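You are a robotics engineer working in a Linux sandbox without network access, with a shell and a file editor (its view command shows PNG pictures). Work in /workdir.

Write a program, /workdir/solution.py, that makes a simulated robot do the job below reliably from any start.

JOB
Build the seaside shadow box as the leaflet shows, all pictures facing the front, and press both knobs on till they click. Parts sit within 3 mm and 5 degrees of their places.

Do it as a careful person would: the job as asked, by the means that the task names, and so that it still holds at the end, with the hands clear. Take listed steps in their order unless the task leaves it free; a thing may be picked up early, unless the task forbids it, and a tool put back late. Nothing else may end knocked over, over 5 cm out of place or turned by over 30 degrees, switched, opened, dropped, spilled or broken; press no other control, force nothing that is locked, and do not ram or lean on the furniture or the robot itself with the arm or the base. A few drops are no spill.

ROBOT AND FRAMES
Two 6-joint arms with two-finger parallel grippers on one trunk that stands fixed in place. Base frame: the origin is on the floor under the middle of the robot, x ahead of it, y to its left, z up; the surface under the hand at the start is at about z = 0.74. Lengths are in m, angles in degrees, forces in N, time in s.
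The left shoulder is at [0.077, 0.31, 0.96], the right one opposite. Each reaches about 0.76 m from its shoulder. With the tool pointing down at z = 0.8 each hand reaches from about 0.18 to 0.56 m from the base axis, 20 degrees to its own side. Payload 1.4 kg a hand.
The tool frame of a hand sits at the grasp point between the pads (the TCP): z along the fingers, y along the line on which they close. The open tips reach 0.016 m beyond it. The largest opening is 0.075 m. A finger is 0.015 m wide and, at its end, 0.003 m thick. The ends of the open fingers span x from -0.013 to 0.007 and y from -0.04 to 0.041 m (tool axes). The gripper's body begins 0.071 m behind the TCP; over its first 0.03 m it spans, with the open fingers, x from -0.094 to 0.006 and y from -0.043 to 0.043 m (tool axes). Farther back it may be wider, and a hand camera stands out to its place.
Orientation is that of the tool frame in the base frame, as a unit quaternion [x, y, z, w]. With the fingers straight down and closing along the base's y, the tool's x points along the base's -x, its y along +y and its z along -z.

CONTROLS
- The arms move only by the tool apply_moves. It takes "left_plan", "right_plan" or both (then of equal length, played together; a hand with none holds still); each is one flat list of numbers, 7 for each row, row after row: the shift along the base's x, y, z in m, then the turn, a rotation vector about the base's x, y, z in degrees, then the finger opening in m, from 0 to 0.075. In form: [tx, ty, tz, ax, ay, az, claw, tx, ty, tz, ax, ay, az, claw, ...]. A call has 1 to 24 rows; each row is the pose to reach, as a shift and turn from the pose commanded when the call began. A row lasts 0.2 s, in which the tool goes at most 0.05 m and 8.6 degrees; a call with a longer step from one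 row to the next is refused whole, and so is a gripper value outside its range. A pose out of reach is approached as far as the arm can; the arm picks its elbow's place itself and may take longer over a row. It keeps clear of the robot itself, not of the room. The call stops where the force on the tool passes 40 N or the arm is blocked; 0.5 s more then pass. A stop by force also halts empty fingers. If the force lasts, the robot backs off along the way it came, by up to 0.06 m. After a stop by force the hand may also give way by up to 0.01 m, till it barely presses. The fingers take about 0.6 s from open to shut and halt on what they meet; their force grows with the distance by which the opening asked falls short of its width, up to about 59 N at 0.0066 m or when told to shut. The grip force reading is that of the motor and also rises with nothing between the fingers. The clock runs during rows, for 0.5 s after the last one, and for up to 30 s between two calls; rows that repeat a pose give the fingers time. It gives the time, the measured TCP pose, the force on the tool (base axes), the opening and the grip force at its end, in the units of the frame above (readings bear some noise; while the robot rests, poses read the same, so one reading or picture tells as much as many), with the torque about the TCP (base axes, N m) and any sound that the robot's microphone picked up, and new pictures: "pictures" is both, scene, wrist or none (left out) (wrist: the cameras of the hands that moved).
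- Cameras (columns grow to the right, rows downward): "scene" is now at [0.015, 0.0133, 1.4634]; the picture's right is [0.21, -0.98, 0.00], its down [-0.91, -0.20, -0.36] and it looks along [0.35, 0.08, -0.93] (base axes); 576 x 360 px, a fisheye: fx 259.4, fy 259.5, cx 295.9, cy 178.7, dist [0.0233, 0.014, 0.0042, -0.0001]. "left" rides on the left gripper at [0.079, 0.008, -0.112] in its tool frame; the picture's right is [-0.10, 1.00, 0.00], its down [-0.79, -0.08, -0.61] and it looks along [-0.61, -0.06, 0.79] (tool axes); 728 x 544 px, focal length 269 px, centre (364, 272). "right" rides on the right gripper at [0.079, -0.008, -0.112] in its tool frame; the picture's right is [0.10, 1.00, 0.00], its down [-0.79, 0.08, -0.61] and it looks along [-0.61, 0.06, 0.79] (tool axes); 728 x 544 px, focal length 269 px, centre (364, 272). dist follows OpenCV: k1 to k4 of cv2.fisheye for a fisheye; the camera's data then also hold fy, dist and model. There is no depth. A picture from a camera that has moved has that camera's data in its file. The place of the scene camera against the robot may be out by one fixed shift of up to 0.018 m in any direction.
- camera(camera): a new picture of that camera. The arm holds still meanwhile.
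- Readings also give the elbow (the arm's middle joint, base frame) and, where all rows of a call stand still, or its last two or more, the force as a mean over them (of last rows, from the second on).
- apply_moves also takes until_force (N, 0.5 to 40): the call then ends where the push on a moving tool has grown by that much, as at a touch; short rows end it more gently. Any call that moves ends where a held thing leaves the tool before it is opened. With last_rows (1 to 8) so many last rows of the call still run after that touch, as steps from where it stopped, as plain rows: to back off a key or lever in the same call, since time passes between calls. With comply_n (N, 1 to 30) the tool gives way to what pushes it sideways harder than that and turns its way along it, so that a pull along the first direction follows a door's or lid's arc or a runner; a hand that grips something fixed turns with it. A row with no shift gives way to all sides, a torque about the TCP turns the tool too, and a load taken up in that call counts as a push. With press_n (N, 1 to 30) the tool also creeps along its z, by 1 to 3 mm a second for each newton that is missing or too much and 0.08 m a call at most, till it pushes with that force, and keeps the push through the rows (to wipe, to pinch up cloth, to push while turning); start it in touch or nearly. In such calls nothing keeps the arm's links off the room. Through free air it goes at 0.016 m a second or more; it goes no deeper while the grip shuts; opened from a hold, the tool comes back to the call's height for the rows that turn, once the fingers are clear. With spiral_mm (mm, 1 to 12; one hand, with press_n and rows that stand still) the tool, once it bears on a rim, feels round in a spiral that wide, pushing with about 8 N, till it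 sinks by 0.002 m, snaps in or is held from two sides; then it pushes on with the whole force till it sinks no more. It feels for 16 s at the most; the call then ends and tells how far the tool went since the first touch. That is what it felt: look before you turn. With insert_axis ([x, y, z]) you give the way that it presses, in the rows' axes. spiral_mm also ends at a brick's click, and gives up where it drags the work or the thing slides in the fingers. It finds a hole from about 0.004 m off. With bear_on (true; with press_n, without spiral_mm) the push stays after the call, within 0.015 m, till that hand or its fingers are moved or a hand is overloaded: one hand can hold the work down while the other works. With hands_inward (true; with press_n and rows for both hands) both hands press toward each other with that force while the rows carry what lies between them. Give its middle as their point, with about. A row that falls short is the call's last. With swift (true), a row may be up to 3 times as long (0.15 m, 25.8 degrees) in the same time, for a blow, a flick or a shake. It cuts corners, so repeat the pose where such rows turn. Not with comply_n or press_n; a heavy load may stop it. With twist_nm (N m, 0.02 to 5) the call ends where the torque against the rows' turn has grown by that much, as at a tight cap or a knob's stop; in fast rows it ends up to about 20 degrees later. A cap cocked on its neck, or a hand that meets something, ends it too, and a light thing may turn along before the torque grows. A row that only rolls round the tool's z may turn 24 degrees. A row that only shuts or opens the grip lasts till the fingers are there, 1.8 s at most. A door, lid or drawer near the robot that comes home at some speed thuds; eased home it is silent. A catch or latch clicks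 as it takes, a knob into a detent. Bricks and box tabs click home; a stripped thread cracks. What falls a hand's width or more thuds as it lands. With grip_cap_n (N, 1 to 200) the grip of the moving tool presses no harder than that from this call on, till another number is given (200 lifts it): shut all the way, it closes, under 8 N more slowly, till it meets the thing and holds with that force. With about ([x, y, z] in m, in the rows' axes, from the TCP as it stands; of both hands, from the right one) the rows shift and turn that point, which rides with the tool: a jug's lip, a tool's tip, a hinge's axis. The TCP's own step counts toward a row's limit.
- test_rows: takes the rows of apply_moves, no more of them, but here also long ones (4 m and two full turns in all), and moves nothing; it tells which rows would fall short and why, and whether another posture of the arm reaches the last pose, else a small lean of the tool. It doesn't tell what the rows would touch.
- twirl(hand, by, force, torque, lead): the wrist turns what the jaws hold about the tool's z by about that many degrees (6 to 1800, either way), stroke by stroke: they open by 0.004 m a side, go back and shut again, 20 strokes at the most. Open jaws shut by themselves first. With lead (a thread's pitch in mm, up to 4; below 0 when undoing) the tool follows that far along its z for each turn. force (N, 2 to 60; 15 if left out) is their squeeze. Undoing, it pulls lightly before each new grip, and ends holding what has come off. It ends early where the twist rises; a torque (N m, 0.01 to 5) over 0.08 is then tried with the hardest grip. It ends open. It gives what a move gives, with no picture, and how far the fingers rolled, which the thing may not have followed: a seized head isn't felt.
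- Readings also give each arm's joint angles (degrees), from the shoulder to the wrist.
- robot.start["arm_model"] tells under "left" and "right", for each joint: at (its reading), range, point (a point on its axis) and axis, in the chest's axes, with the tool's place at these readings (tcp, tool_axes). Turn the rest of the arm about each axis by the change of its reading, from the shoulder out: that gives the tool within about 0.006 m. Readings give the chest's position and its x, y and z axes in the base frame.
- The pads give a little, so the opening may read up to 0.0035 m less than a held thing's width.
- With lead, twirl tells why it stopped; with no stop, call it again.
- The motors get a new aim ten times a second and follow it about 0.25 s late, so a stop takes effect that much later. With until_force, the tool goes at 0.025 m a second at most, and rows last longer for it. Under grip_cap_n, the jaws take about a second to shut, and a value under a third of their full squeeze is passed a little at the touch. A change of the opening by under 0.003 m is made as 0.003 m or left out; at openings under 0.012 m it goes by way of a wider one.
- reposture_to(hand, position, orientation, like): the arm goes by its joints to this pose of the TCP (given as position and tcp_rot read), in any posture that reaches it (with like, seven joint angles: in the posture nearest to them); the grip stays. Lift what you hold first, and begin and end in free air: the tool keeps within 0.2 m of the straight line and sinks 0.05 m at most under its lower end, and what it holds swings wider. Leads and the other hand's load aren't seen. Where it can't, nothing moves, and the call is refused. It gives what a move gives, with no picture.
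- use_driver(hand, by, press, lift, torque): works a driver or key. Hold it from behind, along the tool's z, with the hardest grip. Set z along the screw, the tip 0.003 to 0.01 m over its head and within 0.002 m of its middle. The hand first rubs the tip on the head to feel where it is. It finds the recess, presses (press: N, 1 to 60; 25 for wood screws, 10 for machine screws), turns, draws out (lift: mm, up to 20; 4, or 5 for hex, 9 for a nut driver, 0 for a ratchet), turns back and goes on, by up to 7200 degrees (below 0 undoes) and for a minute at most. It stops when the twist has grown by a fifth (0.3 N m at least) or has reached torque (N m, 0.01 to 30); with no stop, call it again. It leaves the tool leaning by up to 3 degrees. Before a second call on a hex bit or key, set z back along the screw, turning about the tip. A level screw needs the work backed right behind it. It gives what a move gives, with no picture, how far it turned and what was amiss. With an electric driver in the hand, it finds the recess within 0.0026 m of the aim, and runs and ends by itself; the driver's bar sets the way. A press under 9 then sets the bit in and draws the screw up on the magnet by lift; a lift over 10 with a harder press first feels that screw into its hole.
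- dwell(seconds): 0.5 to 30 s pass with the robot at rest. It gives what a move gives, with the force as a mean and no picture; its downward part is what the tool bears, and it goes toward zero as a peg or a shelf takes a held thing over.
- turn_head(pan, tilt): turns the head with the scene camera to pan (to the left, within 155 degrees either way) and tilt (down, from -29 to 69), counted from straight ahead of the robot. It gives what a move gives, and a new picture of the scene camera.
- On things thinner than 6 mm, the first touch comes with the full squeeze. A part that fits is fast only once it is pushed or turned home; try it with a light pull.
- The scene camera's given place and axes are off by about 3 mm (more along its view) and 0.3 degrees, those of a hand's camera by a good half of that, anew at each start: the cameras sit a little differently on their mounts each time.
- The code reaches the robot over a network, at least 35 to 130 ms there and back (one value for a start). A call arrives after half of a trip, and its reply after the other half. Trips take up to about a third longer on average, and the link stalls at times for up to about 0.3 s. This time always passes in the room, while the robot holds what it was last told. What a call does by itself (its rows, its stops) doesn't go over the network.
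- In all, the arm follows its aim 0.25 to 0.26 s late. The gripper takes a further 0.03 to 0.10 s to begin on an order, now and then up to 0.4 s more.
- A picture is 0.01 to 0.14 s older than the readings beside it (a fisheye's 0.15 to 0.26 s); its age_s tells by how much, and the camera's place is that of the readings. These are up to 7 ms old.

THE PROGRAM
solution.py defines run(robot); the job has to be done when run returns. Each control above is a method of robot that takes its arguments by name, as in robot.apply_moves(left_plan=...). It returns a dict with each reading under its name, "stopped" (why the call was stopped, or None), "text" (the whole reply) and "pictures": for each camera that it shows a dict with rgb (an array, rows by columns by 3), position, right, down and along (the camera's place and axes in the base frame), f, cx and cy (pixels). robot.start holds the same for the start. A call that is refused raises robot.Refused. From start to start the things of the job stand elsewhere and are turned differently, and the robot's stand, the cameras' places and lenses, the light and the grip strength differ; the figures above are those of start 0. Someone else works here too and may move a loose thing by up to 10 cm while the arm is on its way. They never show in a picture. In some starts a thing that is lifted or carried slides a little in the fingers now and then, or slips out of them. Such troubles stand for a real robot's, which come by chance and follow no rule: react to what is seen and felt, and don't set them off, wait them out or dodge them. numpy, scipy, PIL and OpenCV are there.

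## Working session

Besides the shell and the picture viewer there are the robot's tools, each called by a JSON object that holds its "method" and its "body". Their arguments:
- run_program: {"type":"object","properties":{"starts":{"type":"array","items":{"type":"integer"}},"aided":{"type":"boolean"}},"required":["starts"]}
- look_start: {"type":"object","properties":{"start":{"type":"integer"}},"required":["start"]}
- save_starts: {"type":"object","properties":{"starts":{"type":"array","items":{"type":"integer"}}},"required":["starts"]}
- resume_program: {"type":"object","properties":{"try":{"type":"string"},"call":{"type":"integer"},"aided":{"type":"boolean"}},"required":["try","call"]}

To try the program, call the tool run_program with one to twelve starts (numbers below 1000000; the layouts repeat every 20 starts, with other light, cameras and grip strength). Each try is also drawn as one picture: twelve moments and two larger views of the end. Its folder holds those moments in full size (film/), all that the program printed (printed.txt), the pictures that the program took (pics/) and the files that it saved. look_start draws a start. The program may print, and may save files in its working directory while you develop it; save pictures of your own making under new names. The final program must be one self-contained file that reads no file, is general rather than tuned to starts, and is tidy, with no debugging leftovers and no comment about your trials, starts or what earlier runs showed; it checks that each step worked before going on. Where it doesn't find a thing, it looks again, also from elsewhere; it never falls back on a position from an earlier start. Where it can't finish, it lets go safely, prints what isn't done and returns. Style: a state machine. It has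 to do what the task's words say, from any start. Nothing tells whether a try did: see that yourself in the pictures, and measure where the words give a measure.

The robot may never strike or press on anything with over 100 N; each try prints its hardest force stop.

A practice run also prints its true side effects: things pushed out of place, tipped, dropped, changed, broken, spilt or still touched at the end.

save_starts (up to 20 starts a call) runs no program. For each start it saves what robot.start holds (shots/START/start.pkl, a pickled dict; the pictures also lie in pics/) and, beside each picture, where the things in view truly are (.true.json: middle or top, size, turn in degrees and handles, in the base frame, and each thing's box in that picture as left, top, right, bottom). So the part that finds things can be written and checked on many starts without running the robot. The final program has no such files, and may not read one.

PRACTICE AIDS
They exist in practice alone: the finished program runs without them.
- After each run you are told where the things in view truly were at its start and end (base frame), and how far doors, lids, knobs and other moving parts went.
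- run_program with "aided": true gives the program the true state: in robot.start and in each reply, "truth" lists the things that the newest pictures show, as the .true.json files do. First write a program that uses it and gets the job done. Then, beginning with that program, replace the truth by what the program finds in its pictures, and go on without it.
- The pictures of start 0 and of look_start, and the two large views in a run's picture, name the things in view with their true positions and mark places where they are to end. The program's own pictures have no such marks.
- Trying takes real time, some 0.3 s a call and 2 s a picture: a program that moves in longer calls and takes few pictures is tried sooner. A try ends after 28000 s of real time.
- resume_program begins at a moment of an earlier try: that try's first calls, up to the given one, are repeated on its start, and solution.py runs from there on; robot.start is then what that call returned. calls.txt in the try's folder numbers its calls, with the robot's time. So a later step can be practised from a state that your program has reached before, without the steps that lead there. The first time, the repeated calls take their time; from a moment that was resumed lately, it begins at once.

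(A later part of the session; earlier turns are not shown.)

```bash
cd /workdir && cat dev/dbg.py dev/drop.py dev/fs.py dev/sv.py dev/lk.py build.sh
```

```text
# ---- development logging (not part of the final program) ----
import pickle, time, traceback
np.set_printoptions(precision=1, suppress=True, linewidth=200)
LOG = open("log.txt", "w"); SNAPS = []; CALLS = [0]; TRUTH = {}; T0 = time.time(); STATES = []
def log(*a):
    LOG.write("%4d %4.0f " % (CALLS[0], time.time() - T0) + " ".join(str(x) for x in a) + "\n"); LOG.flush()
def f3(v, k=1000, n=1): return "(" + " ".join("%.*f" % (n, x * k) for x in v) + ")"
def f6(s): return f3(s[:3]) + f3(np.degrees(s[3:]), 1)
TNAME = {"box": "shadow box frame", "surf": "surf cutout", "beach huts": "beach hut cutout", "boat": "boat cutout", "wave": "wave cutout", "pier": "pier cutout", "lighthouse": "lighthouse cutout", "big wheel": "big wheel cutout", "left side panel": "striped side panel", "right side panel": "striped side panel", "sky": "sky panel", "pane": "clear pane", "front knob": "corner knob", "back knob": "corner knob"}
def vs_truth(thing):
    c = [t for t in TRUTH.get("now", []) if t["name"] == TNAME.get(thing.name, thing.name)]
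    if not c: return ""
    k = thing.mesh.packed().corners; p = apply(thing.pose(), (k.min(0) + k.max(0)) / 2)
    t = min(c, key=lambda t: np.linalg.norm(p - t["centre"]))
    return "err" + f3(p - t["centre"], 1000, 0) + " y%.1f t%.0f/%d" % (wrap(heading(thing.pose()) - t["yaw"], 180), tilt(thing.pose()), t["tilt"])
class Spy:
    def __init__(s, robot): s.r = robot; s.start = robot.start; s.Refused = robot.Refused
    def __getattr__(s, name):
        f = getattr(s.r, name)
        def call(**k):
            rep = f(**k); CALLS[0] += 1
            if "left_contact_force" in rep: TRUTH["reply"] = {k: v for k, v in rep.items() if k != "pictures"}
            if rep.get("pictures") and "truth" in rep: TRUTH["now"] = rep["truth"]
            extra = [l for l in rep.get("text", "").split("\n") if not l.startswith(("left_", "right_", "time", "chest", "head", "left joints", "right joints", "stops so", "taken"))]
            if any(extra): log("   TEXT", extra)
            if rep.get("pictures"): TRUTH["shot"] = {c: {k: v for k, v in p.items() if k != "rgb"} for c, p in rep["pictures"].items()}
            return rep
        return call
def snapshot(job):
    b = job.belief; idx = {id(t): i for i, t in enumerate(b.things)}
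    return dict(spread=b.spread.copy(), things=[{k: (idx.get(id(v)) if k == "parent" else v) for k, v in vars(t).items() if k in ("parent", "local", "offsets", "reading", "angles", "places", "slopes", "side", "clasp")} for t in b.things],
                unknown=[idx[id(t)] for t in job.kit.unknown], eyes=[a.side for a in job.eyes], borrowed={idx[id(t)]: v for t, v in job.borrowed.items()}, holders={idx[id(p)]: p.holder for p in job.kit.parts}, fitting=job.fitting and (job.fitting.arm.side, idx[id(job.fitting.part)], idx[id(job.fitting.base)], job.fitting.seat, job.fitting.entry, job.fitting.hover), todo=[idx[id(t)] for t in job.todo], homes={idx[id(t)]: v for t, v in job.plan.homes.items()},
                arms={s: {k: v for k, v in vars(a).items() if k in ("mount", "command", "opening", "width", "sag", "friction", "clicks")} for s, a in job.arms.items()},
                job={k: v for k, v in vars(job).items() if isinstance(v, (int, float, tuple, np.ndarray, str)) or v is None}, mover=idx.get(id(job.mover)), part=idx.get(id(job.part)), pinched=[idx[id(t)] for t in job.pinched], call=CALLS[0])
def unsnap(job, s):
    b = job.belief; b.spread = s["spread"].copy()
    for t, v in zip(b.things, s["things"]):
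        vars(t).update(v); t.parent = None if v["parent"] is None else b.things[v["parent"]]
    job.eyes = [job.arms[k] for k in s["eyes"]]; job.borrowed = {b.things[i]: v for i, v in s["borrowed"].items()}
    for i, v in s["holders"].items(): b.things[i].holder = v
    f = s["fitting"]
    job.kit.unknown[:] = [b.things[i] for i in s["unknown"]]; job.todo = [b.things[i] for i in s["todo"]]
    job.plan.homes = {b.things[i]: v for i, v in s["homes"].items()}
    for k, a in job.arms.items(): vars(a).update(s["arms"][k])
    vars(job).update(s["job"]); job.mover = None if s["mover"] is None else b.things[s["mover"]]
    job.part = None if s.get("part") is None else b.things[s["part"]]; job.pinched = [b.things[i] for i in s.get("pinched", [])]
    job.fitting = f and Fitting(job.arms[f[0]], b.things[f[1]], b.things[f[2]], *f[3:])
def wrap_method(cls, name, after=None, before=None):
    f = getattr(cls, name)
    def g(self, *a, **k):
        c = before(self, *a, **k) if before else None
        r = f(self, *a, **k)
        if after: after(self, r, c, *a, **k)
        return r
    g.__name__ = name; setattr(cls, name, g)
JOB = []
def post_snap(job, view, c, *a):
    s = snapshot(job); s.update(shot=TRUTH.get("shot"), steps=[], truth=TRUTH.get("now")); SNAPS.append(s)
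wrap_method(Crew, "snap", post_snap); wrap_method(Crew, "overview", post_snap)
def relative(view, t): return inverse(view.camera.parent.pose()) @ t.pose() if view.camera.parent else t.pose()
def who(view): return "look#%d%s" % (len(SNAPS) - 1, list(SNAPS[-1]["shot"])[0][0].upper())
STUDIES = []
wrap_method(Crew, "study", lambda j, m, c, *a, **k: STUDIES.append(m))
def pre_locate(job, view, anchor, without=None):
    STUDIES.clear(); SNAPS[-1]["steps"].append(("locate", anchor.name, without and without.name)); return relative(view, anchor), view.doubt(anchor)
def post_locate(job, r, c, view, t, without=None):
    m = STUDIES[-1]
    log("  " + who(view), t.name, "" if r else "LOST", "/".join("%d:%.2f:%.2f" % (x[t].count, x[t].share, overall(x)) for x in STUDIES), "d%.1f" % c[1], f6(step_of(inverse(c[0]) @ relative(view, t))), vs_truth(t),
        "BAD:" + ",".join("%s %d:%.2f" % (o.name, x.count, x.share) for o, x in m.items() if x.missing) if any(x.missing for x in m.values()) else "")
wrap_method(Crew, "locate", post_locate, pre_locate)
def pre_spot(job, view, t):
    SNAPS[-1]["steps"].append(("spot", t.name)); return relative(view, t), view.doubt(t)
def state_of(j):
    f = j.fitting
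    return f6(step_of(inverse(f.base.pose() @ f.seat) @ f.part.pose())) if f and j.todo and f.part is j.todo[0] else ""
def post_spot(job, m, c, view, t):
    log("    spot", t.name, "%d:%.2f d%.1f" % (m.count, m.share, c[1]), f6(step_of(inverse(c[0]) @ relative(view, t))), vs_truth(t), "=>", state_of(job))
wrap_method(Crew, "spot", post_spot, pre_spot)
wrap_method(Kit, "seek", lambda s, r, c, view, thing, *a: log("  seek", thing.name, r, f3(thing.pose()[:3, 3], 1, 3), "%.0f" % heading(thing.pose()), vs_truth(thing)))
def post_settle(a, r, c, goal, point, *x, **k): log("  settle", CALLS[0] - c[0], c[1], "->", f6(a.error(goal, point)[0]))
wrap_method(Arm, "settle", post_settle, lambda a, goal, point, *x, **k: (CALLS[0], f6(a.error(goal, point)[0])))
def forces(a):
    r = TRUTH["reply"]; return "F" + f3(r.get(a.side + "_mean force", r[a.side + "_contact_force"]), 1) + " T" + f3(r[a.side + "_wrist_torque"], 1, 2)
wrap_method(Arm, "jaws", lambda a, r, c, *x, **k: log("  jaws %.1f" % (a.width * 1000), f6(step_of(inverse(c) @ a.pose())), forces(a)), lambda a, *x, **k: a.pose())
wrap_method(Arm, "push", lambda a, r, c, g, p, *x: log("   push", x, state_of(JOB[0]), forces(a)))
wrap_method(Arm, "relax", lambda a, r, c: log("   relax", state_of(JOB[0]), forces(a)))
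wrap_method(Arm, "glide", lambda a, r, c, poses, **k: log("  glide", f6(a.error(poses[-1], (0, 0, 0))[0]), "w%.1f" % (a.width * 1000), forces(a)))
wrap_method(Arm, "step_to", lambda a, r, c, *x, **k: k.get("free") is False and log("   down", state_of(JOB[0]), forces(a)))
DRIVES = []
wrap_method(Arm, "drive", lambda a, r, c, path, **k: DRIVES.append(dict(side=a.side, start=c[0], goal=path[-1], n=len(path), end=a.joints.angles, cmd=a.chain.solve(a.command)[0], sag=c[1], friction=c[2], free=k.get("free", True))), lambda a, *x, **k: (a.joints.angles, a.sag, a.friction))
wrap_method(Crew, "find_fingers", lambda j, r, c, a, v: log("  fingers", r, f6(step_of(inverse(a.mount) @ a.camera.local))))
wrap_method(Crew, "reach", lambda j, r, c, a, goal, *x: log("  reach", a.side, f3(goal[:3, 3], 1, 3), *([f6(a.error(goal, (0, 0, 0))[0]), "q", f3(a.joints.angles, 1, 0), "off", f3(a.joints.offsets, 1), "w%.1f" % (a.width * 1000)] if r else ["NO WAY"])))
wrap_method(Fitting, "lower", lambda f, r, c, o: log("  lowered", o, "h%.1f" % (f.height() * 1000)))
def pre_lean(job, view, t):
    SNAPS[-1]["steps"].append(("fit_lean", t.name))
wrap_method(Crew, "fit_lean", lambda j, r, c, v, t: log("    lean", t.name, f6(step_of(inverse(t.seat) @ t.local)), vs_truth(t)), pre_lean)
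wrap_method(Arm, "__init__", lambda a, r, c, *x: setattr(a, "mount", a.camera.local))
wrap_method(Arm, "tow", lambda a, r, c, track, held, sole: log("  towed", f6(step_of(inverse(track[-1]) @ a.pose() @ inverse(held)))))
def pose_of(p): return "%s at %s yaw%.0f tilt%.0f %s" % (p.name, f3(apply(p.pose(), p.middle), 1, 3), heading(p.pose()), tilt(p.pose()), vs_truth(p))
def post_rum(h, r, c, v):
    T = r if r is not None else h.leads[0][0]; p = Thing(h.plate.name, h.plate.mesh, None, T); p.middle = h.plate.middle
    log("    rummage", r is not None, pose_of(p), "%.0fs" % (time.time() - c))
wrap_method(Hunt, "take", post_rum, lambda *a: time.time())
def post_salv(pl, r, c, p): log("    salvage", r and (r[0].side, f3(apply(r[1].grip, PINCH), 1000, 0), "z" + f3(r[1].grip[:3, 2], 1, 2), "clasp", r[1].clasp, "skew %.0f" % np.degrees(np.arctan(r[1].droop)), "open %.3f" % r[2]), "%.0fs" % (time.time() - c))
wrap_method(Planner, "salvage", post_salv, lambda *a: time.time())
wrap_method(Planner, "meeting", lambda pl, r, c, p, *a: log("    meeting", r and (f3(r[0][:3, 3], 1, 3), "z" + f3(r[0][:3, 2], 1, 2), "grip", f3(apply(r[1], PINCH), 1000, 0), "z" + f3(r[1][:3, 2], 1, 2)), "%.0fs" % (time.time() - c)), lambda *a: time.time())
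def post_face(j, r, c, g, t): log("    face_off", f6(step_of(inverse(c) @ inverse(t.pose()) @ j.held().pose())), pose_of(j.held()))
wrap_method(Crew, "face_off", post_face, lambda j, g, t: inverse(t.pose()) @ j.held().pose())
def pre_state(name):
    def f(j):
        s = snapshot(j); s["state"] = name; STATES.append(s); p = j.todo[0] if j.todo else None; x = ""
        if name == "pick": x = "x%.0f lean%.0f yaw%.0f" % (apply(j.grip, PINCH)[0] * 1000, np.degrees(np.arcsin(j.grip[2, 0])), heading(j.grip))
        if name == "drag": x = "%s %s %.0f -> %s %.0f" % (j.mover.name, f3(j.mover.pose()[:2, 3], 1, 3), heading(j.mover.pose()), f3(j.goal[:2, 3], 1, 3), heading(j.goal))
        if name == "insert": x = "in hand " + f6(step_of(shift(*-PINCH) @ p.local @ j.grip @ shift(*PINCH))) + " eyes %d" % len(j.eyes)
        if name == "pick": p = j.part
        if name not in ("choose", "prepare"): log("STATE", name, p.name if p else "", x)
        if STOP_AT and (name, p.name if p else "") == STOP_AT: raise KeyboardInterrupt
    return f
STOP_AT = None; RESUME = None
for n in [n for n in "survey calibrate choose arrange prepare make_way drag pick rummage retrieve hand_over carry put_back insert press poke release inspect review straighten tidy give_up recover".split() if hasattr(Job, n)]:
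    wrap_method(Job, n, None, pre_state(n))
_init = Trouble.__init__
def _t(self, *a): _init(self, *a); log("TROUBLE", *a)
Trouble.__init__ = _t
def run(robot):
    spy = Spy(robot)
    if RESUME:
        spy.start = pickle.loads(__import__("base64").b64decode(RESUME))["start"]
        for p in spy.start["pictures"].values(): p["rgb"] = np.zeros((544, 728, 3), np.uint8)
    job = Job(spy); JOB.append(job)
    try:
        if RESUME:
            s = pickle.loads(__import__("base64").b64decode(RESUME)); unsnap(job, s); CALLS[0] = s["call"]
            job.survey = lambda: getattr(job, s["state"])
        job.run()
    except KeyboardInterrupt: pass
    except Exception: log(traceback.format_exc()); print(traceback.format_exc()[-600:])
    finally:
        log("END todo", [p.name for p in job.todo]); print("left:", len(job.todo), "real %.0f s" % (time.time() - T0))
        pickle.dump(dict(drives=DRIVES, looks=SNAPS, states=STATES, start={k: v for k, v in spy.start.items() if k != "pictures"}), open("snaps.pkl", "wb"))


# ---- development: fault injection (opens the fingers during a carry) ----
RNG = np.random.default_rng(); ARMED = []; OPEN_LAST = [0]; DROPPED = []
DROP_PARTS = lambda job, part: not part.upright; DROPS = 2; MOST_TIME = 2400
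_getattr = Spy.__getattr__
def _spy(s, name):
    f = _getattr(s, name)
    def call(**k):
        if name == "apply_moves" and OPEN_LAST[0]:
            key = next(x for x in k if x.endswith("_plan")); plan = np.reshape(k[key], (-1, 7)); plan[-OPEN_LAST[0]:, 6] = JOB[0].held().girth() + 0.008
            k[key] = plan.ravel().tolist(); OPEN_LAST[0] = 0
        return f(**k)
    return call
Spy.__getattr__ = _spy
_send = Arm.send
def _send2(arm, commands, *a, **k):
    if ARMED and arm is ARMED[0] and len(commands) > 3:
        ARMED.clear(); share = RNG.uniform(0.1, 0.85); n = max(3, int(share * len(commands)))
        if n > 12: _send(arm, commands[:n - 6], rest=0); commands, n = commands[n - 6:], 6
        OPEN_LAST[0] = 2
        _send(arm, commands[:n], rest=0); arm.note(arm.robot.dwell(seconds=1.0))
        part = JOB[0].held(); log("DROP", part.name, "share %.2f" % share, f3(part.pose()[:3, 3], 1, 3)); DROPPED.append(part)
        raise Trouble("injected drop")
    return _send(arm, commands, *a, **k)
Arm.send = _send2
_carry = Job.carry
def _carry2(job):
    part = job.held()
    if DROPPED.count(part) < DROPS and DROP_PARTS(job, part): ARMED[:] = [job.arms[part.side]]
    return _carry(job)
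Job.carry = _carry2
def truth_of(part):
    c = [t for t in TRUTH.get("now", []) if t["name"] == TNAME.get(part.name, part.name)]
    return min(c, key=lambda t: np.linalg.norm(part.pose()[:2, 3] - t["centre"][:2]) - (t["tilt"] > 10), default=None)

_give_up = Job.give_up
def _give_up2(job):
    part = job.todo[0]
    log("GIVEUP", part.name, truth_of(part))
    if part not in DROPPED or part is job.kit.lid or len(job.todo) == 1: return _give_up(job)
    _give_up(job); job.todo.remove(part); job.states = job.troubles = 0
    if part in job.kit.unknown: job.kit.unknown.remove(part)
    job.belief.put(part, job.kit.leaflet, shift(z=-0.5), IN_SLOT)
    return job.choose
Job.give_up = _give_up2
_tick = Job.tick_off
def _tick2(job, place):
    if job.fitting.part in DROPPED: log("RECOVERED", job.fitting.part.name, vs_truth(job.fitting.part))
    return _tick(job, place)
Job.tick_off = _tick2
_rummage = Job.rummage
def _rummage2(job):
    log("FELL", job.todo[0].name, truth_of(job.todo[0]))
    return _rummage(job)
Job.rummage = _rummage2

wrap_method(Job, "choose", None, lambda j: (_ for _ in ()).throw(KeyboardInterrupt) if time.time() - T0 > MOST_TIME else None)
_recover = Job.recover
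def _recover2(job):
    if any(x in LAST[0] for x in ("cannot be gripped", "the dropped")): job.troubles = 6
    return _recover(job)
Job.recover = _recover2
LAST = [""]
def _t2(self, *a): _t(self, *a); LAST[0] = a[0]
Trouble.__init__ = _t2
_fit_lean = Crew.fit_lean
Crew.fit_lean = lambda j, v, c: None if c.parent is j.kit.leaflet else _fit_lean(j, v, c)

_views = Crew.views
def _views2(job):
    for view in _views(job):
        if DROPPED and job.todo and job.todo[0] in job.kit.unknown: log("FELL", job.todo[0].name, truth_of(job.todo[0]))
        yield view
Crew.views = _views2
"""usage: fs.py BATCH [start:part,..] : replays the hunts of a batch offline"""
exec(open('/workdir/dev/lk.py').read().split("if __name__")[0])
exec(_d[_d.index('TNAME'):_d.index('def vs_truth')])
import re, time, multiprocessing as mp
def cases(batch):
    out=[]
    for d in sorted(glob.glob('runs/%s_start*'%batch)):
        cur=None;seen=set()
        for l in open(d+'/log.txt'):
            m=re.search(r' FELL (.*?) (\{.*|None)$',l)
            if m:
                cur=None
                if m[2]!='None' and m[1] not in seen: cur=[d.split('/')[1],m[1],[],eval(m[2])];out.append(cur);seen.add(m[1])
            m=re.search(r'look#(\d+)',l)
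            if m: last=int(m[1])
            if '    rummage' in l and cur: cur[2].append(last)
    return [c for c in out if c[3]['centre'][2]>0.7]
def one(c):
    run,name,looks,t=c;job,S=open_run(run);h=None;t0=time.time()
    p=next(x for x in job.kit.parts if x.name==name);lines=[]
    for n in looks:
        v,main=get_view(job,S,n)
        for f,a in main: getattr(job,f)(v,*a)
        if h is None: h=Hunt(job.kit,p)
        r=h.take(v)
        if r is not None: break
    T=h.best[1] if hasattr(h,'best') else h.leads[0][0]
    b=next(x for x in S['looks'][n]['truth'] if x['name']=='shadow box frame') if any(x['name']=='shadow box frame' for x in S['looks'][n]['truth']) else None
    off=(job.kit.box.pose()[:3,3]-b['centre'])*(1,1,0) if b else 0
    e=apply(T,p.middle)-t['centre']-off
    line='%s %-16s views %d/%d %s merit %.1f shown %d err %s tilt %.0f/%d yaw %.0f %.0fs'%(run[-3:],name,len(h.views),len(looks),r is not None,*(h.best[::2] if hasattr(h,'best') else (0,0)),f3(e,1000,0),tilt(T),t['tilt'],wrap(heading(T)-t['yaw']),time.time()-t0)
    px=v.picture.lens.project(apply(inverse(v.camera.pose()),t['centre']))[0].astype(int)
    o=overlay(v.picture,v.camera.pose(),[(p.mesh,T)],1)
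    im=np.pad(o,((200,200),(200,200),(0,0)))[px[1]+200-85:px[1]+200+85,px[0]+200-95:px[0]+200+95].copy()
    cv2.putText(im,'%s %s#%s'%(run[-3:],name[:7],n),(2,12),0,0.42,(255,255,0),1)
    print(line,flush=True)
    return (run,name,n,T),im,r is not None and np.linalg.norm(e)<0.006
if __name__=='__main__':
    cs=cases(sys.argv[1]);cv2.setNumThreads(1)
    if len(sys.argv)>2: cs=[c for c in cs if any(x in '%s:%s'%(c[0][-3:],c[1]) for x in sys.argv[2].split(','))]
    with mp.Pool(os.cpu_count()) as P: R=P.map(one,cs,1)
    print(sum(r[2] for r in R),len(R));pickle.dump([r[0] for r in R if r[2]],open('/tmp/found.pkl','wb'))
    tiles=[r[1] for r in R];tiles+=[np.zeros_like(tiles[0])]*(-len(tiles)%8)
    Image.fromarray(np.vstack([np.hstack(tiles[i:i+8]) for i in range(0,len(tiles),8)])).save('v/a.png')
"""usage: sv.py BATCH : plans the salvage anew at each logged retrieve state"""
exec(open('/workdir/dev/lk.py').read().split("if __name__")[0])
import time, multiprocessing as mp
def one(c):
    d,k=c;job,S=open_run(d);unsnap(job,S['states'][k]);p=job.todo[0];t0=time.time();n=[0];m=job.plan.meeting
    def mm(*a): n[0]+=1;return m(*a)
    job.plan.meeting=mm;r=job.plan.salvage(p)
    print(d[-3:],S['states'][k]['call'],'%-16s'%p.name,f3(apply(p.pose(),p.middle),1,3),'yaw%.0f tilt%.0f'%(heading(p.pose()),tilt(p.pose())),'z',f3(np.sort(apply(p.pose(),p.mesh.corners)[:,2])[[0,-1]],1,3),'->',r and (r[0].side,f3(apply(r[1].grip,PINCH),1000,0),'z'+f3(r[1].grip[:3,2],1,2),r[1].clasp,'skew %.0f'%np.degrees(np.arctan(r[1].droop)),'open %.3f'%r[2]),'meetings',n[0],'%.0fs'%(time.time()-t0),flush=True)
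if __name__=='__main__':
    cs=[];cv2.setNumThreads(1)
    for d in sorted(glob.glob('runs/%s_start*'%sys.argv[1])):
        S=pickle.load(open(d+'/snaps.pkl','rb'));seen=set()
        for k,s in enumerate(S['states']):
            if s['state']=='retrieve' and s['todo'][0] not in seen: seen.add(s['todo'][0]);cs.append((d.split('/')[1],k))
    with mp.Pool(2) as P: P.map(one,cs,1)
"""usage: lk.py RUN LOOK[,LOOK..] [crop x0,y0,x1,y1] : picture beside overlay after refit"""
exec(open('/workdir/dev/load.py').read())
import json
from PIL import Image
_d=open('/workdir/dev/dbg.py').read()
exec(_d[_d.index('def f3'):_d.index('TNAME')]);exec(_d[_d.index('def unsnap'):_d.index('def wrap_method')])
class R0:
    def __init__(s,start): s.start=start
def open_run(run):
    d=glob.glob(f'/workdir/runs/*{run}')[-1];S=pickle.load(open(d+'/snaps.pkl','rb'))
    st=dict(S['start']);st['pictures']={c:dict(json.load(open(f'{d}/pics/000_{c}.json')),rgb=np.zeros((544,728,3),np.uint8)) for c in('left','right')}
    S['files']=sorted((f for f in glob.glob(d+'/pics/*.png') if '/000_' not in f),key=lambda f:int(os.path.basename(f).split('_')[0]))
    assert len(S['files'])==len(S['looks']),(len(S['files']),len(S['looks']))
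    return Job(R0(st)),S
def get_view(job,S,n):
    s=S['looks'][n];unsnap(job,s);side,c=list(s['shot'].items())[0]
    fs=[S['files'][n]]
    c=dict(c,rgb=np.array(Image.open(fs[0]).convert('RGB')))
    N={t.name:t for t in job.belief.things};N[None]=None;main=[(x[0],[N[n] for n in x[1:]]) for x in s['steps'] if x[0]!='rummage']
    if side=='scene': return View(job.belief,overhead_picture(c)[0],job.head),main
    return View(job.belief,hand_picture(c),job.arms[side].camera,job.screens),main
if __name__=='__main__':
    job,S=open_run(sys.argv[1]);rows=[]
    box=[int(x) for x in sys.argv[3].split(',')] if len(sys.argv)>3 else [200,130,530,420]
    for n in map(int,sys.argv[2].split(',')):
        v,main=get_view(job,S,n);m=[getattr(job,f)(v,*a) for f,a in main];print(n,[vars(x) if isinstance(x,Match) else x for x in m])
        k=min(10,760/(box[2]-box[0]));o=overlay(v.picture,v.camera.pose(),[t.item() for t in job.kit.things()]+v.screens(),k)
        raw=cv2.resize(v.picture.rgb,o.shape[1::-1],interpolation=cv2.INTER_CUBIC);sl=np.s_[int(box[1]*k):int(box[3]*k),int(box[0]*k):int(box[2]*k)]
        rows.append(np.hstack([raw[sl],o[sl]]))
    Image.fromarray(np.vstack(rows)).save('/workdir/v/a.png')
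#!/bin/bash
# usage: build.sh [extra dev files]
cd /workdir; cat src/*.py "$@" > solution.py; python3 -m py_compile solution.py && wc -l solution.py
```

```bash
cd /workdir && cat src/55_view.py && cat src/50_belief.py && cat dev/ed.py
```

```text
# ---------------------------------------------------------------------------
# Seeing: fitting the belief to one picture, and searching it for a thing
# ---------------------------------------------------------------------------
class Match:
    """How well a thing's edges lay on a picture: the number of points, and the share that agreed."""

    def __init__(self, agreement=()):
        self.agreement, self.count = agreement, len(agreement)
        self.share = float(np.mean(agreement)) if self.count else 0.0
        self.seen = self.count >= 10 and self.share >= 0.4
        self.clear = self.seen and self.share >= 0.55
        self.missing = self.count >= 20 and not self.seen


def pooled(matches):
    return Match(np.concatenate([match.agreement for match in matches]))


def overall(matches):
    """The share of all the matched things' points that agreed."""
    return pooled(matches.values()).share


def witnessed(matches, thing):
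    """A thing's Match. If it lies in deep shadow, the things that ride on it may tell better that it is there."""
    together = pooled([match for other, match in matches.items() if other.rides_on(thing)])
    return together if together.share > matches[thing].share and matches[thing].share > 0.15 else matches[thing]


class View:
    """One picture, the camera that took it, and a function that lists the items that may hide parts of it."""

    def __init__(self, belief, picture, camera, screens=list):
        self.belief, self.picture, self.camera, self.screens, self.fields = belief, picture, camera, screens, {}
        self.explained, self.ground = [], None

    def corners(self, thing):
        """Some of the thing's corners that lie in the picture, in the camera's frame."""
        lens, corners = self.picture.lens, thing.mesh.packed().corners
        points = apply(inverse(self.camera.pose()) @ thing.pose(), corners[::1 + len(corners) // 60])
        pixels = lens.project(points)
        return points[(points[:, 2] > 0.03) & (pixels >= 0).all(1) & (pixels < (lens.width, lens.height)).all(1)]

    def doubt(self, thing):
        """How many pixels the thing may be off in the picture (one standard deviation)."""
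        points, moves = self.corners(thing), self.belief.slopes_from(self.camera, thing)
        if not len(points):
            return 0.0
        spread = moves @ self.belief.spread @ moves.T
        rows = [pixel_slopes(points, axis, self.picture.lens.f) for axis in np.eye(2)]
        return np.sqrt(max(((slopes @ spread) * slopes).sum(1).mean() for slopes in rows))

    def field(self, shrink):
        """The directions of the picture's edges, damped where they are explained, and the nearness of the screens."""
        if shrink not in self.fields:
            lens, real = self.picture.level(shrink)
            screening = cv2.dilate(render(self.screens(), self.camera.pose(), lens, 1)[2], disc_kernel(2))
            drawn = direction_field(features(render(self.explained, self.camera.pose(), lens, 1)[0]))
            damping = 1 - 0.85 * cv2.dilate(np.linalg.norm(drawn, axis=2), disc_kernel(1))
            self.fields[shrink] = np.dstack([direction_field(real) * damping[..., None], screening])
        return self.fields[shrink]

    def slide(self, things, move, reach, shrink):
        """Draws the things, after a move, and slides the drawing over the picture by up to reach pixels.

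        Gives the best score, the shift in pixels, and the middle of the things' edges in the
        camera's frame; or None if they are not in view.
        """
        lens, camera = self.picture.level(shrink)[0], self.camera.pose()
        items = [(thing.mesh, move @ thing.pose()) for thing in things]
        window = window_round(items, camera, lens, 3)
        if window is None:
            return None
        crop = lens.cropped(*window)
        colour, owner, nearness = render(items, camera, crop, ground=self.ground)
        own = (owner >= 0).astype(np.uint8)
        template = direction_field(features(colour)) * cv2.dilate(own, disc_kernel(1))[..., None]
        weight = (template ** 2).sum(2)
        v, u = np.nonzero((weight > 0.3) & (own > 0))
        if len(u) < 8:
            return None
        r, (x0, y0, x1, y1) = int(np.ceil(reach / shrink)), window
        area = np.pad(self.field(shrink), ((r, r), (r, r), (0, 0)))[y0:y1 + 2 * r, x0:x1 + 2 * r]
        area *= area[..., 6:] < BEHIND * nearness[v, u].mean()
        scores = sum(cv2.matchTemplate(area[..., k:k + 3].copy(), template[..., k:k + 3].copy(), cv2.TM_CCORR)
                     for k in (0, 3))
        _, best, _, place = cv2.minMaxLoc(scores / weight.sum())
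        middle = crop.rays([[u.mean(), v.mean()]])[0] / nearness[v, u].mean()
        return best, (np.array(place) - r) * float(shrink), middle

    def span(self, thing, place):
        """The thing's size in the picture, in pixels, if it were at a pose."""
        return thing.mesh.size() * self.picture.lens.f / gap(place, self.camera.pose())[0]

    def rough_step(self, things, axis):
        """A first step that lays the things roughly on the picture, by a turn about an axis and a shift."""
        lens, camera, place = self.picture.lens, self.camera.pose(), things[0].pose()
        moves = self.belief.slopes_from(self.camera, things[0])
        turning = axis @ camera[:3, :3] @ moves[3:]
        count = int(np.degrees(np.sqrt(turning @ self.belief.spread @ turning)))
        reach, shrink = min(3 * self.doubt(things[0]), 90), 2 if self.span(things[0], place) > 180 else 1
        best, step = -np.inf, np.zeros(len(turning))
        for angle in np.radians(2.5) * np.arange(-count, count + 1):
            spin = pose(place[:3, 3], rotation(axis * angle)) @ shift(*-place[:3, 3])
            found = self.slide(things, spin, reach, shrink)
            if found and found[0] > best:
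                best, pixels, middle = found
                before = apply(inverse(spin @ camera) @ camera, middle)
                rows = np.vstack([pixel_slopes(before, np.eye(2), lens.f) @ moves, turning])
                surprise = np.r_[(lens.project(middle) - lens.project(before))[0] + pixels, angle]
                step = self.belief.gain(rows, (0.7, 0.7, np.radians(0.7))) @ surprise
        return step

    def study(self, things, others=(), doubt=None, axis=None):
        """Fits the belief to the things' edges, the first thing being the main one. Gives each thing's Match.

        doubt is how many pixels that thing may be off, and axis the one about which it may be turned the most.
        """
        belief, matches = self.belief, {thing: Match() for thing in things}
        things = [thing for thing in things if len(self.corners(thing))]
        if not things:
            return matches
        before, prior = belief.state(), np.linalg.inv(belief.spread)
        step, information = np.zeros(len(prior)), 0
        if doubt is None:
            doubt = self.doubt(things[0])
            if doubt > 3.5:
                step = self.rough_step(things, self.camera.pose()[:3, 2] if axis is None else axis)
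        levels = [(2, 4), (1, 3), (1, 2)]
        if self.span(things[0], things[0].pose()) < 120:
            levels = [(1, 4), (1, 3), (1, 2)]
        elif doubt > 2.5:
            levels = [(4, 4), (2, 4), (2, 3), (1, 3), (1, 2)]
        for shrink, reach in levels:
            belief.restore(before)
            belief.advance(step)
            camera = self.camera.pose()
            edges = Edges(self.picture, camera, [thing.item() for thing in things],
                          [thing.item() for thing in others], self.screens(), shrink, reach)
            if not edges.count:
                continue
            maps = np.array([belief.slopes_from(self.camera, thing) for thing in things])
            blurs = [self.blur(thing) for thing in things]
            result = edges.solve(maps, blurs, prior, step, [True] * len(things))
            if (shrink, reach) == levels[-1]:
                matches.update({thing: Match(result[2][edges.item == k]) for k, thing in enumerate(things)})
                result = edges.solve(maps, blurs, prior, step, [matches[thing].seen for thing in things])
                information = result[1]
            step = result[0]
        belief.restore(before)
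        if any(match.seen for match in matches.values()):
            belief.advance(step)
            belief.spread = np.linalg.inv(prior + information)
        return matches

    def blur(self, thing):
        """The spread of a thing's pose that one picture leaves, for faults of the lens and of the model.

        The size of a small thing's outline tells little of its distance.
        """
        place = inverse(self.camera.pose()) @ thing.pose()
        root = adjoint(place) * sigmas(0.1 + 0.25 * np.linalg.norm(place[:3, 3]) / self.picture.lens.f / MM, 0.08)
        away = np.r_[place[:3, 3] * (6 * MM / thing.mesh.size()) ** 2, 0, 0, 0]
        return root @ root.T + np.outer(away, away)

    def on_level(self, pixels, z):
        """Where the rays through the pixels meet a height."""
        camera = self.camera.pose()
        rays = self.picture.lens.rays(pixels) @ camera[:3, :3].T
        return camera[:3, 3] + rays * ((z - camera[2, 3]) / np.minimum(rays[:, 2], -0.05))[:, None]

    def slid(self, things, guess, distance, shrink):
        """The best match of the things when the first is slid over its level from a guess: score and pose."""
        camera, lens = self.camera.pose(), self.picture.lens
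        reach = min(distance * lens.f / gap(guess, camera)[0], 120)
        found = self.slide(things, guess @ inverse(things[0].pose()), reach, shrink)
        if not found:
            return -1.0, guess
        middle = apply(camera, found[2])
        return found[0], shift(*self.on_level(lens.project(found[2]) + found[1], middle[2])[0] - middle) @ guess

    def search(self, things, guesses, distance, sigma, others=(), keep=4):
        """Seeks the first thing, with those riding on it, within a distance of the guessed poses.

        If it is found the belief takes it in. Gives its Match.
        """
        belief, thing = self.belief, things[0]
        span = self.span(thing, guesses[0]) if guesses else 0
        shrink = 4 if span > 200 else 2 if span > 50 else 1
        ranked = sorted((self.slid(things, guess, distance, shrink) for guess in guesses), key=lambda pair: -pair[0])
        ranked = sorted((self.slid(things, guess, 0.02, max(shrink // 2, 1)) for _, guess in ranked[:3 * keep]),
                        key=lambda pair: -pair[0])
        before = belief.state()
        best = 0, Match(), before
        for guess in distinct([guess for _, guess in ranked], keep):
            belief.restore(before)
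            belief.put(thing, None, guess, sigma)
            matches = self.study(things, others, doubt=3 if shrink > 2 else 0)
            if witnessed(matches, thing).seen and overall(matches) > best[0]:
                best = overall(matches), witnessed(matches, thing), belief.state()
        belief.restore(best[2])
        return best[1]

    def red_spots(self, z, diameter):
        """The places, on a level, of red patches of about that size."""
        rgb = cv2.GaussianBlur(self.picture.rgb, (0, 0), 0.7).astype(np.float32)
        red = (rgb[..., 0] > 1.75 * rgb[..., 1] + 8) & (rgb[..., 0] > 1.6 * rgb[..., 2] + 8)
        count, _, stats, middles = cv2.connectedComponentsWithStats(red.astype(np.uint8))
        if count < 2:
            return []
        places, camera = self.on_level(middles[1:], z), self.camera.pose()
        across = diameter * self.picture.lens.f / ((places - camera[:3, 3]) @ camera[:3, 2])
        fill = stats[1:, cv2.CC_STAT_AREA] / across ** 2
        return list(places[(fill > 0.2) & (fill < 2.6)])


# ---------------------------------------------------------------------------
# The belief: where everything is, and how surely (one Kalman filter)
# ---------------------------------------------------------------------------
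def sigmas(mm, degrees):
    """Standard deviations of a step, from shifts in mm and turns in degrees (one for all, or one per axis)."""
    return np.r_[np.broadcast_to(mm, 3) * MM, np.radians(np.broadcast_to(degrees, 3))]


def flat(mm, degrees):
    """Standard deviations for a thing that stands on a level surface."""
    return sigmas((mm, mm, 0.1), (0.03, 0.03, degrees))


class Thing:
    """Anything with a pose against a parent (None for the base frame)."""

    def __init__(self, name, mesh, parent, local):
        self.name, self.mesh, self.parent, self.local = name, mesh, parent, local
        self.slopes, self.span = np.eye(6), None

    def pose(self):
        return self.local if self.parent is None else self.parent.pose() @ self.local

    def item(self):
        return self.mesh, self.pose()

    def advance(self, step):
        self.local = self.local @ nudge(step)

    def rides_on(self, other):
        return self is other or (self.parent is not None and self.parent.rides_on(other))


class Joints(Thing):
    """The tool's pose as the motors read it, corrected by an offset for each joint."""

    def __init__(self, chain, shoulder):
        super().__init__("joints", None, shoulder, np.eye(4))
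        self.chain, self.offsets = chain, np.zeros(6)
        self.reading, self.angles, self.places = chain.tool, chain.rest, None

    def advance(self, step):
        self.offsets = self.offsets + np.degrees(step)
        self.local, self.places, self.slopes = self.chain.forward(self.angles + self.offsets)

    def read(self, reading):
        self.reading, self.angles = reading, self.chain.solve(reading)[0]
        self.advance(np.zeros(6))


class Belief:
    """The things, and the joint covariance of a small step of each against its parent."""

    def __init__(self):
        self.things, self.spread = [], np.zeros((0, 0))

    def add(self, thing, sigma):
        size = len(self.spread)
        thing.span, self.spread = slice(size, size + 6), np.pad(self.spread, (0, 6))
        self.things.append(thing)
        self.loosen(thing, sigma)
        return thing

    def loosen(self, thing, sigma, about=np.eye(4)):
        """The thing may have moved by so much, about a frame given in its own."""
        root = adjoint(about) * sigma
        self.spread[thing.span, thing.span] += root @ root.T

    def fade(self, thing, share, sigma):
        """Keeps only a share of what is known of the thing's step."""
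        self.spread[thing.span] *= share
        self.spread[:, thing.span] *= share
        self.loosen(thing, sigma * np.sqrt(1 - share ** 2))

    def put(self, thing, parent, local, sigma):
        thing.parent, thing.local = parent, local
        self.fade(thing, 0, sigma)

    def slopes(self, thing):
        """The thing's step, in its own frame, for a unit of each unknown."""
        result, back, link = np.zeros((6, len(self.spread))), inverse(thing.pose()), thing
        while link is not None:
            result[:, link.span] = adjoint(back @ link.pose()) @ link.slopes
            link = link.parent
        return result

    def slopes_from(self, viewer, thing):
        """The thing's step against a viewer, in the viewer's frame."""
        return adjoint(inverse(viewer.pose()) @ thing.pose()) @ self.slopes(thing) - self.slopes(viewer)

    def attach(self, thing, parent):
        """From now on the thing rides on another parent."""
        before, place = self.slopes(thing), thing.pose()
        thing.parent, thing.local = parent, place if parent is None else inverse(parent.pose()) @ place
        change = np.eye(len(self.spread))
        change[thing.span] += before - self.slopes(thing)
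        self.spread = change @ self.spread @ change.T

    @contextlib.contextmanager
    def riding(self, things, carrier):
        """For a while, some loose things ride on a carrier."""
        for thing in things:
            self.attach(thing, carrier)
        try:
            yield
        finally:
            for thing in things:
                self.attach(thing, None)

    def gain(self, rows, noise):
        return self.spread @ rows.T @ np.linalg.inv(rows @ self.spread @ rows.T + np.diag(np.square(noise)))

    def tell(self, rows, surprise, noise):
        """Takes in a measurement: rows times the unknowns are surprise, give or take noise."""
        gain = self.gain(rows, noise)
        self.advance(gain @ surprise)
        self.spread = self.spread - gain @ rows @ self.spread

    def steer(self, thing, local, about, axes, sigma):
        """The thing is now at a new pose against its parent, as far as some axes of a frame in it go."""
        rows = np.zeros((6, len(self.spread)))
        rows[:, thing.span] = adjoint(inverse(about))
        self.tell(rows[axes], step_of(inverse(thing.local @ about) @ local @ about)[axes], sigma[axes])

    def advance(self, step):
        for thing in self.things:
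            thing.advance(step[thing.span])

    def state(self):
        return self.spread.copy(), [dict(vars(thing)) for thing in self.things]

    def restore(self, state):
        self.spread = state[0].copy()
        for thing, values in zip(self.things, state[1]):
            vars(thing).update(values)


def sub(path, old, new, count=1):
    path='/workdir/src/'+path if '/' not in path else path
    s=open(path).read()
    assert s.count(old)>=1,(path,old)
    assert count!=1 or s.count(old)==1,(path,old,s.count(old))
    open(path,'w').write(s.replace(old,new))
def between(path, a, b, new):
    path='/workdir/src/'+path if '/' not in path else path
    s=open(path).read();assert s.count(a)==1,(a,s.count(a));i=s.index(a);j=s.index(b,i) if b else len(s)
    open(path,'w').write(s[:i]+new+s[j:])
```

```bash
cd /workdir && cat src/10_geometry.py && grep -n "def knob_mesh" -A16 src/40_parts.py && grep -n "def lid_mesh" -A22 src/40_parts.py && grep -n "def board_mesh" -A22 src/40_parts.py && grep -n "def hand_probes" -B2 -A22 src/40_parts.py
```

```text
# ---------------------------------------------------------------------------
# Poses (4 x 4 matrices; lengths in m, angles in degrees unless said otherwise)
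# ---------------------------------------------------------------------------
MM = 0.001
by_first = operator.itemgetter(0)


def rotation(vector):
    """Rotation matrix of a rotation vector in radians."""
    return cv2.Rodrigues(np.asarray(vector, float))[0]


def rotation_vector(matrix):
    """Rotation vector, in radians, of a rotation matrix."""
    return Rotation.from_matrix(matrix[:3, :3]).as_rotvec()


def pose(position=(0, 0, 0), matrix=None):
    result = np.eye(4)
    result[:3, 3] = position
    if matrix is not None:
        result[:3, :3] = matrix
    return result


def shift(x=0.0, y=0.0, z=0.0):
    return pose((x, y, z))


def turn(axis, degrees):
    return pose(matrix=rotation(np.radians(degrees) * np.eye(3)["xyz".index(axis)]))


def pointing(a, b):
    """A pose at the point a whose z points at b."""
    way = (b - a) / np.linalg.norm(b - a)
    axis = np.cross((0, 0, 1), way)
    return pose(a, rotation(axis / (np.linalg.norm(axis) + 1e-9) * np.arccos(way[2])))


def inverse(T):
    return pose(-T[:3, :3].T @ T[:3, 3], T[:3, :3].T)


def apply(T, points):
    return np.asarray(points, float) @ T[:3, :3].T + T[:3, 3]


def nudge(step):
    """The pose of a small step: three shifts, then a rotation vector in radians."""
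    return pose(step[:3], rotation(step[3:]))


def step_of(T):
    return np.r_[T[:3, 3], rotation_vector(T)]


def cross_matrix(v):
    return np.array([[0, -v[2], v[1]], [v[2], 0, -v[0]], [-v[1], v[0], 0.0]])


def adjoint(T):
    """Carries a small step from the frame T into the frame that T is given in."""
    result = np.zeros((6, 6))
    result[:3, :3] = result[3:, 3:] = T[:3, :3]
    result[:3, 3:] = cross_matrix(T[:3, 3]) @ T[:3, :3]
    return result


def heading(T):
    return np.degrees(np.arctan2(T[1, 0], T[0, 0]))


def tilt(T):
    return np.degrees(np.arccos(np.clip(T[2, 2], -1, 1)))


def wrap(degrees, period=360):
    return (degrees + period / 2) % period - period / 2


def arc_between(A, B):
    """The rotation vector, in radians, that turns the pose A into B."""
    return rotation_vector(B[:3, :3] @ A[:3, :3].T)


def blend(A, B, share):
    """The pose that share of the way from A to B."""
    return pose(A[:3, 3] + share * (B[:3, 3] - A[:3, 3]), rotation(share * arc_between(A, B)) @ A[:3, :3])


def gap(A, B):
    """Distance (m) and angle (degrees) between two poses."""
    return np.linalg.norm(A[:3, 3] - B[:3, 3]), np.degrees(np.linalg.norm(arc_between(A, B)))


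def within(A, B, distance, degrees):
    return np.less(gap(A, B), (distance, degrees)).all()


def distinct(poses, most):
    """The first few of some poses, leaving out those that are much like an earlier one."""
    kept = []
    for T in poses:
        if len(kept) < most and not any(within(T, other, 0.01, 8) for other in kept):
            kept.append(T)
    return kept


209:def knob_mesh():
210-    mesh = Mesh().drum(0, 0, (0, 14.3), (9, 9), RED, False).drum(0, 0, (14.3, 17), (9, 6.6), (195, 52, 54))
211-    for radius, z, colour in ((9, 0, (150, 36, 40)), (3.3, -0.05, (70, 16, 20))):
212-        mesh.face([(*corner, z) for corner in disc(0, 0, radius)], colour, (0, 0, -1))
213-    return mesh
214-
215-
216-def leaflet_mesh():
217-    """The leaflet on its easel, with its title and pictures as plain patches."""
218-    patches = [(rectangle(-182, -20, 272, 284), (130, 128, 126)), (rectangle(-143, -58, 18, 80), (140, 112, 95)),
219-               (rectangle(52, 148, 14, 80), (155, 118, 70))]
220-    patches += [(rectangle(x - 29, x + 29, z, z + 46), (178, 170, 160))
221-                for x in (-150, -50, 50, 150) for z in (102, 186)]
222-    sheet = plate([(rectangle(-210, 210, 0, 297), WHITE)], patches, WHITE, WHITE)
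223-    return Mesh().add(sheet, turn("x", -30) @ shift(y=2 * MM)).block((-210, 210), (6, 185), (0, 4), WHITE)
224-
225-
198:def lid_mesh():
199-    mesh, top = Mesh(), LID_THICKNESS
200-    for s in (-1, 1):
201-        mesh.block((-88, 88), (44 * s, 62 * s), (0, top), WALNUT, WALNUT_TOP)
202-        mesh.block((68 * s, 88 * s), (-44, 44), (0, top), WALNUT, WALNUT_TOP)
203-        mesh.block((70 * s, 83.3 * s), (-7, 7), (top, 17), WALNUT)
204-    for x, y in PINS:
205-        mesh.face([(*corner, top + 0.05) for corner in disc(x, y, 3.5)], (50, 34, 24), (0, 0, 1))
206-    return mesh.block((-83, 83), (-7, 7), (17, 27.3), WALNUT, WALNUT_TOP)
207-
208-
209-def knob_mesh():
210-    mesh = Mesh().drum(0, 0, (0, 14.3), (9, 9), RED, False).drum(0, 0, (14.3, 17), (9, 6.6), (195, 52, 54))
211-    for radius, z, colour in ((9, 0, (150, 36, 40)), (3.3, -0.05, (70, 16, 20))):
212-        mesh.face([(*corner, z) for corner in disc(0, 0, radius)], colour, (0, 0, -1))
213-    return mesh
214-
215-
216-def leaflet_mesh():
217-    """The leaflet on its easel, with its title and pictures as plain patches."""
218-    patches = [(rectangle(-182, -20, 272, 284), (130, 128, 126)), (rectangle(-143, -58, 18, 80), (140, 112, 95)),
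219-               (rectangle(52, 148, 14, 80), (155, 118, 70))]
220-    patches += [(rectangle(x - 29, x + 29, z, z + 46), (178, 170, 160))
189:def board_mesh(holders, rails=()):
190-    mesh = Mesh().block((-140, 140), (-140, 140), (0, BOARD_TOP), CHARCOAL, SLATE)
191-    for (x, y), length, depth in holders:
192-        add_socket(mesh, x, y, BOARD_TOP, length, depth, BEECH, CHARCOAL)
193-    for x in rails:
194-        mesh.block((x - 4, x + 4), (-100, -20), (BOARD_TOP, 15.5), BEECH)
195-    return mesh
196-
197-
198-def lid_mesh():
199-    mesh, top = Mesh(), LID_THICKNESS
200-    for s in (-1, 1):
201-        mesh.block((-88, 88), (44 * s, 62 * s), (0, top), WALNUT, WALNUT_TOP)
202-        mesh.block((68 * s, 88 * s), (-44, 44), (0, top), WALNUT, WALNUT_TOP)
203-        mesh.block((70 * s, 83.3 * s), (-7, 7), (top, 17), WALNUT)
204-    for x, y in PINS:
205-        mesh.face([(*corner, top + 0.05) for corner in disc(x, y, 3.5)], (50, 34, 24), (0, 0, 1))
206-    return mesh.block((-83, 83), (-7, 7), (17, 27.3), WALNUT, WALNUT_TOP)
207-
208-
209-def knob_mesh():
210-    mesh = Mesh().drum(0, 0, (0, 14.3), (9, 9), RED, False).drum(0, 0, (14.3, 17), (9, 6.6), (195, 52, 54))
211-    for radius, z, colour in ((9, 0, (150, 36, 40)), (3.3, -0.05, (70, 16, 20))):
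275-
276-
277:def hand_probes(width):
278-    """Balls (x, y, z, radius in m) that outline the hand with its camera."""
279-    outer = FINGER_PROBES + (0, width / 2 / MM, 0)
280-    fingers = np.c_[np.vstack([outer, outer * (1, -1, 1)]), np.zeros(2 * len(outer))]
281-    body = [(x, y, -74, 12) for x in np.linspace(-82, -5, 6) for y in np.linspace(-36, 36, 5)]
282-    wrist = [(-44, 0, -115, 40), (-44, 0, -165, 45), (20, 0, -122, 8), (45, 0, -120, 8), (82, 0, -117, 22)]
283-    return np.vstack([fingers, body, wrist]) * MM
```

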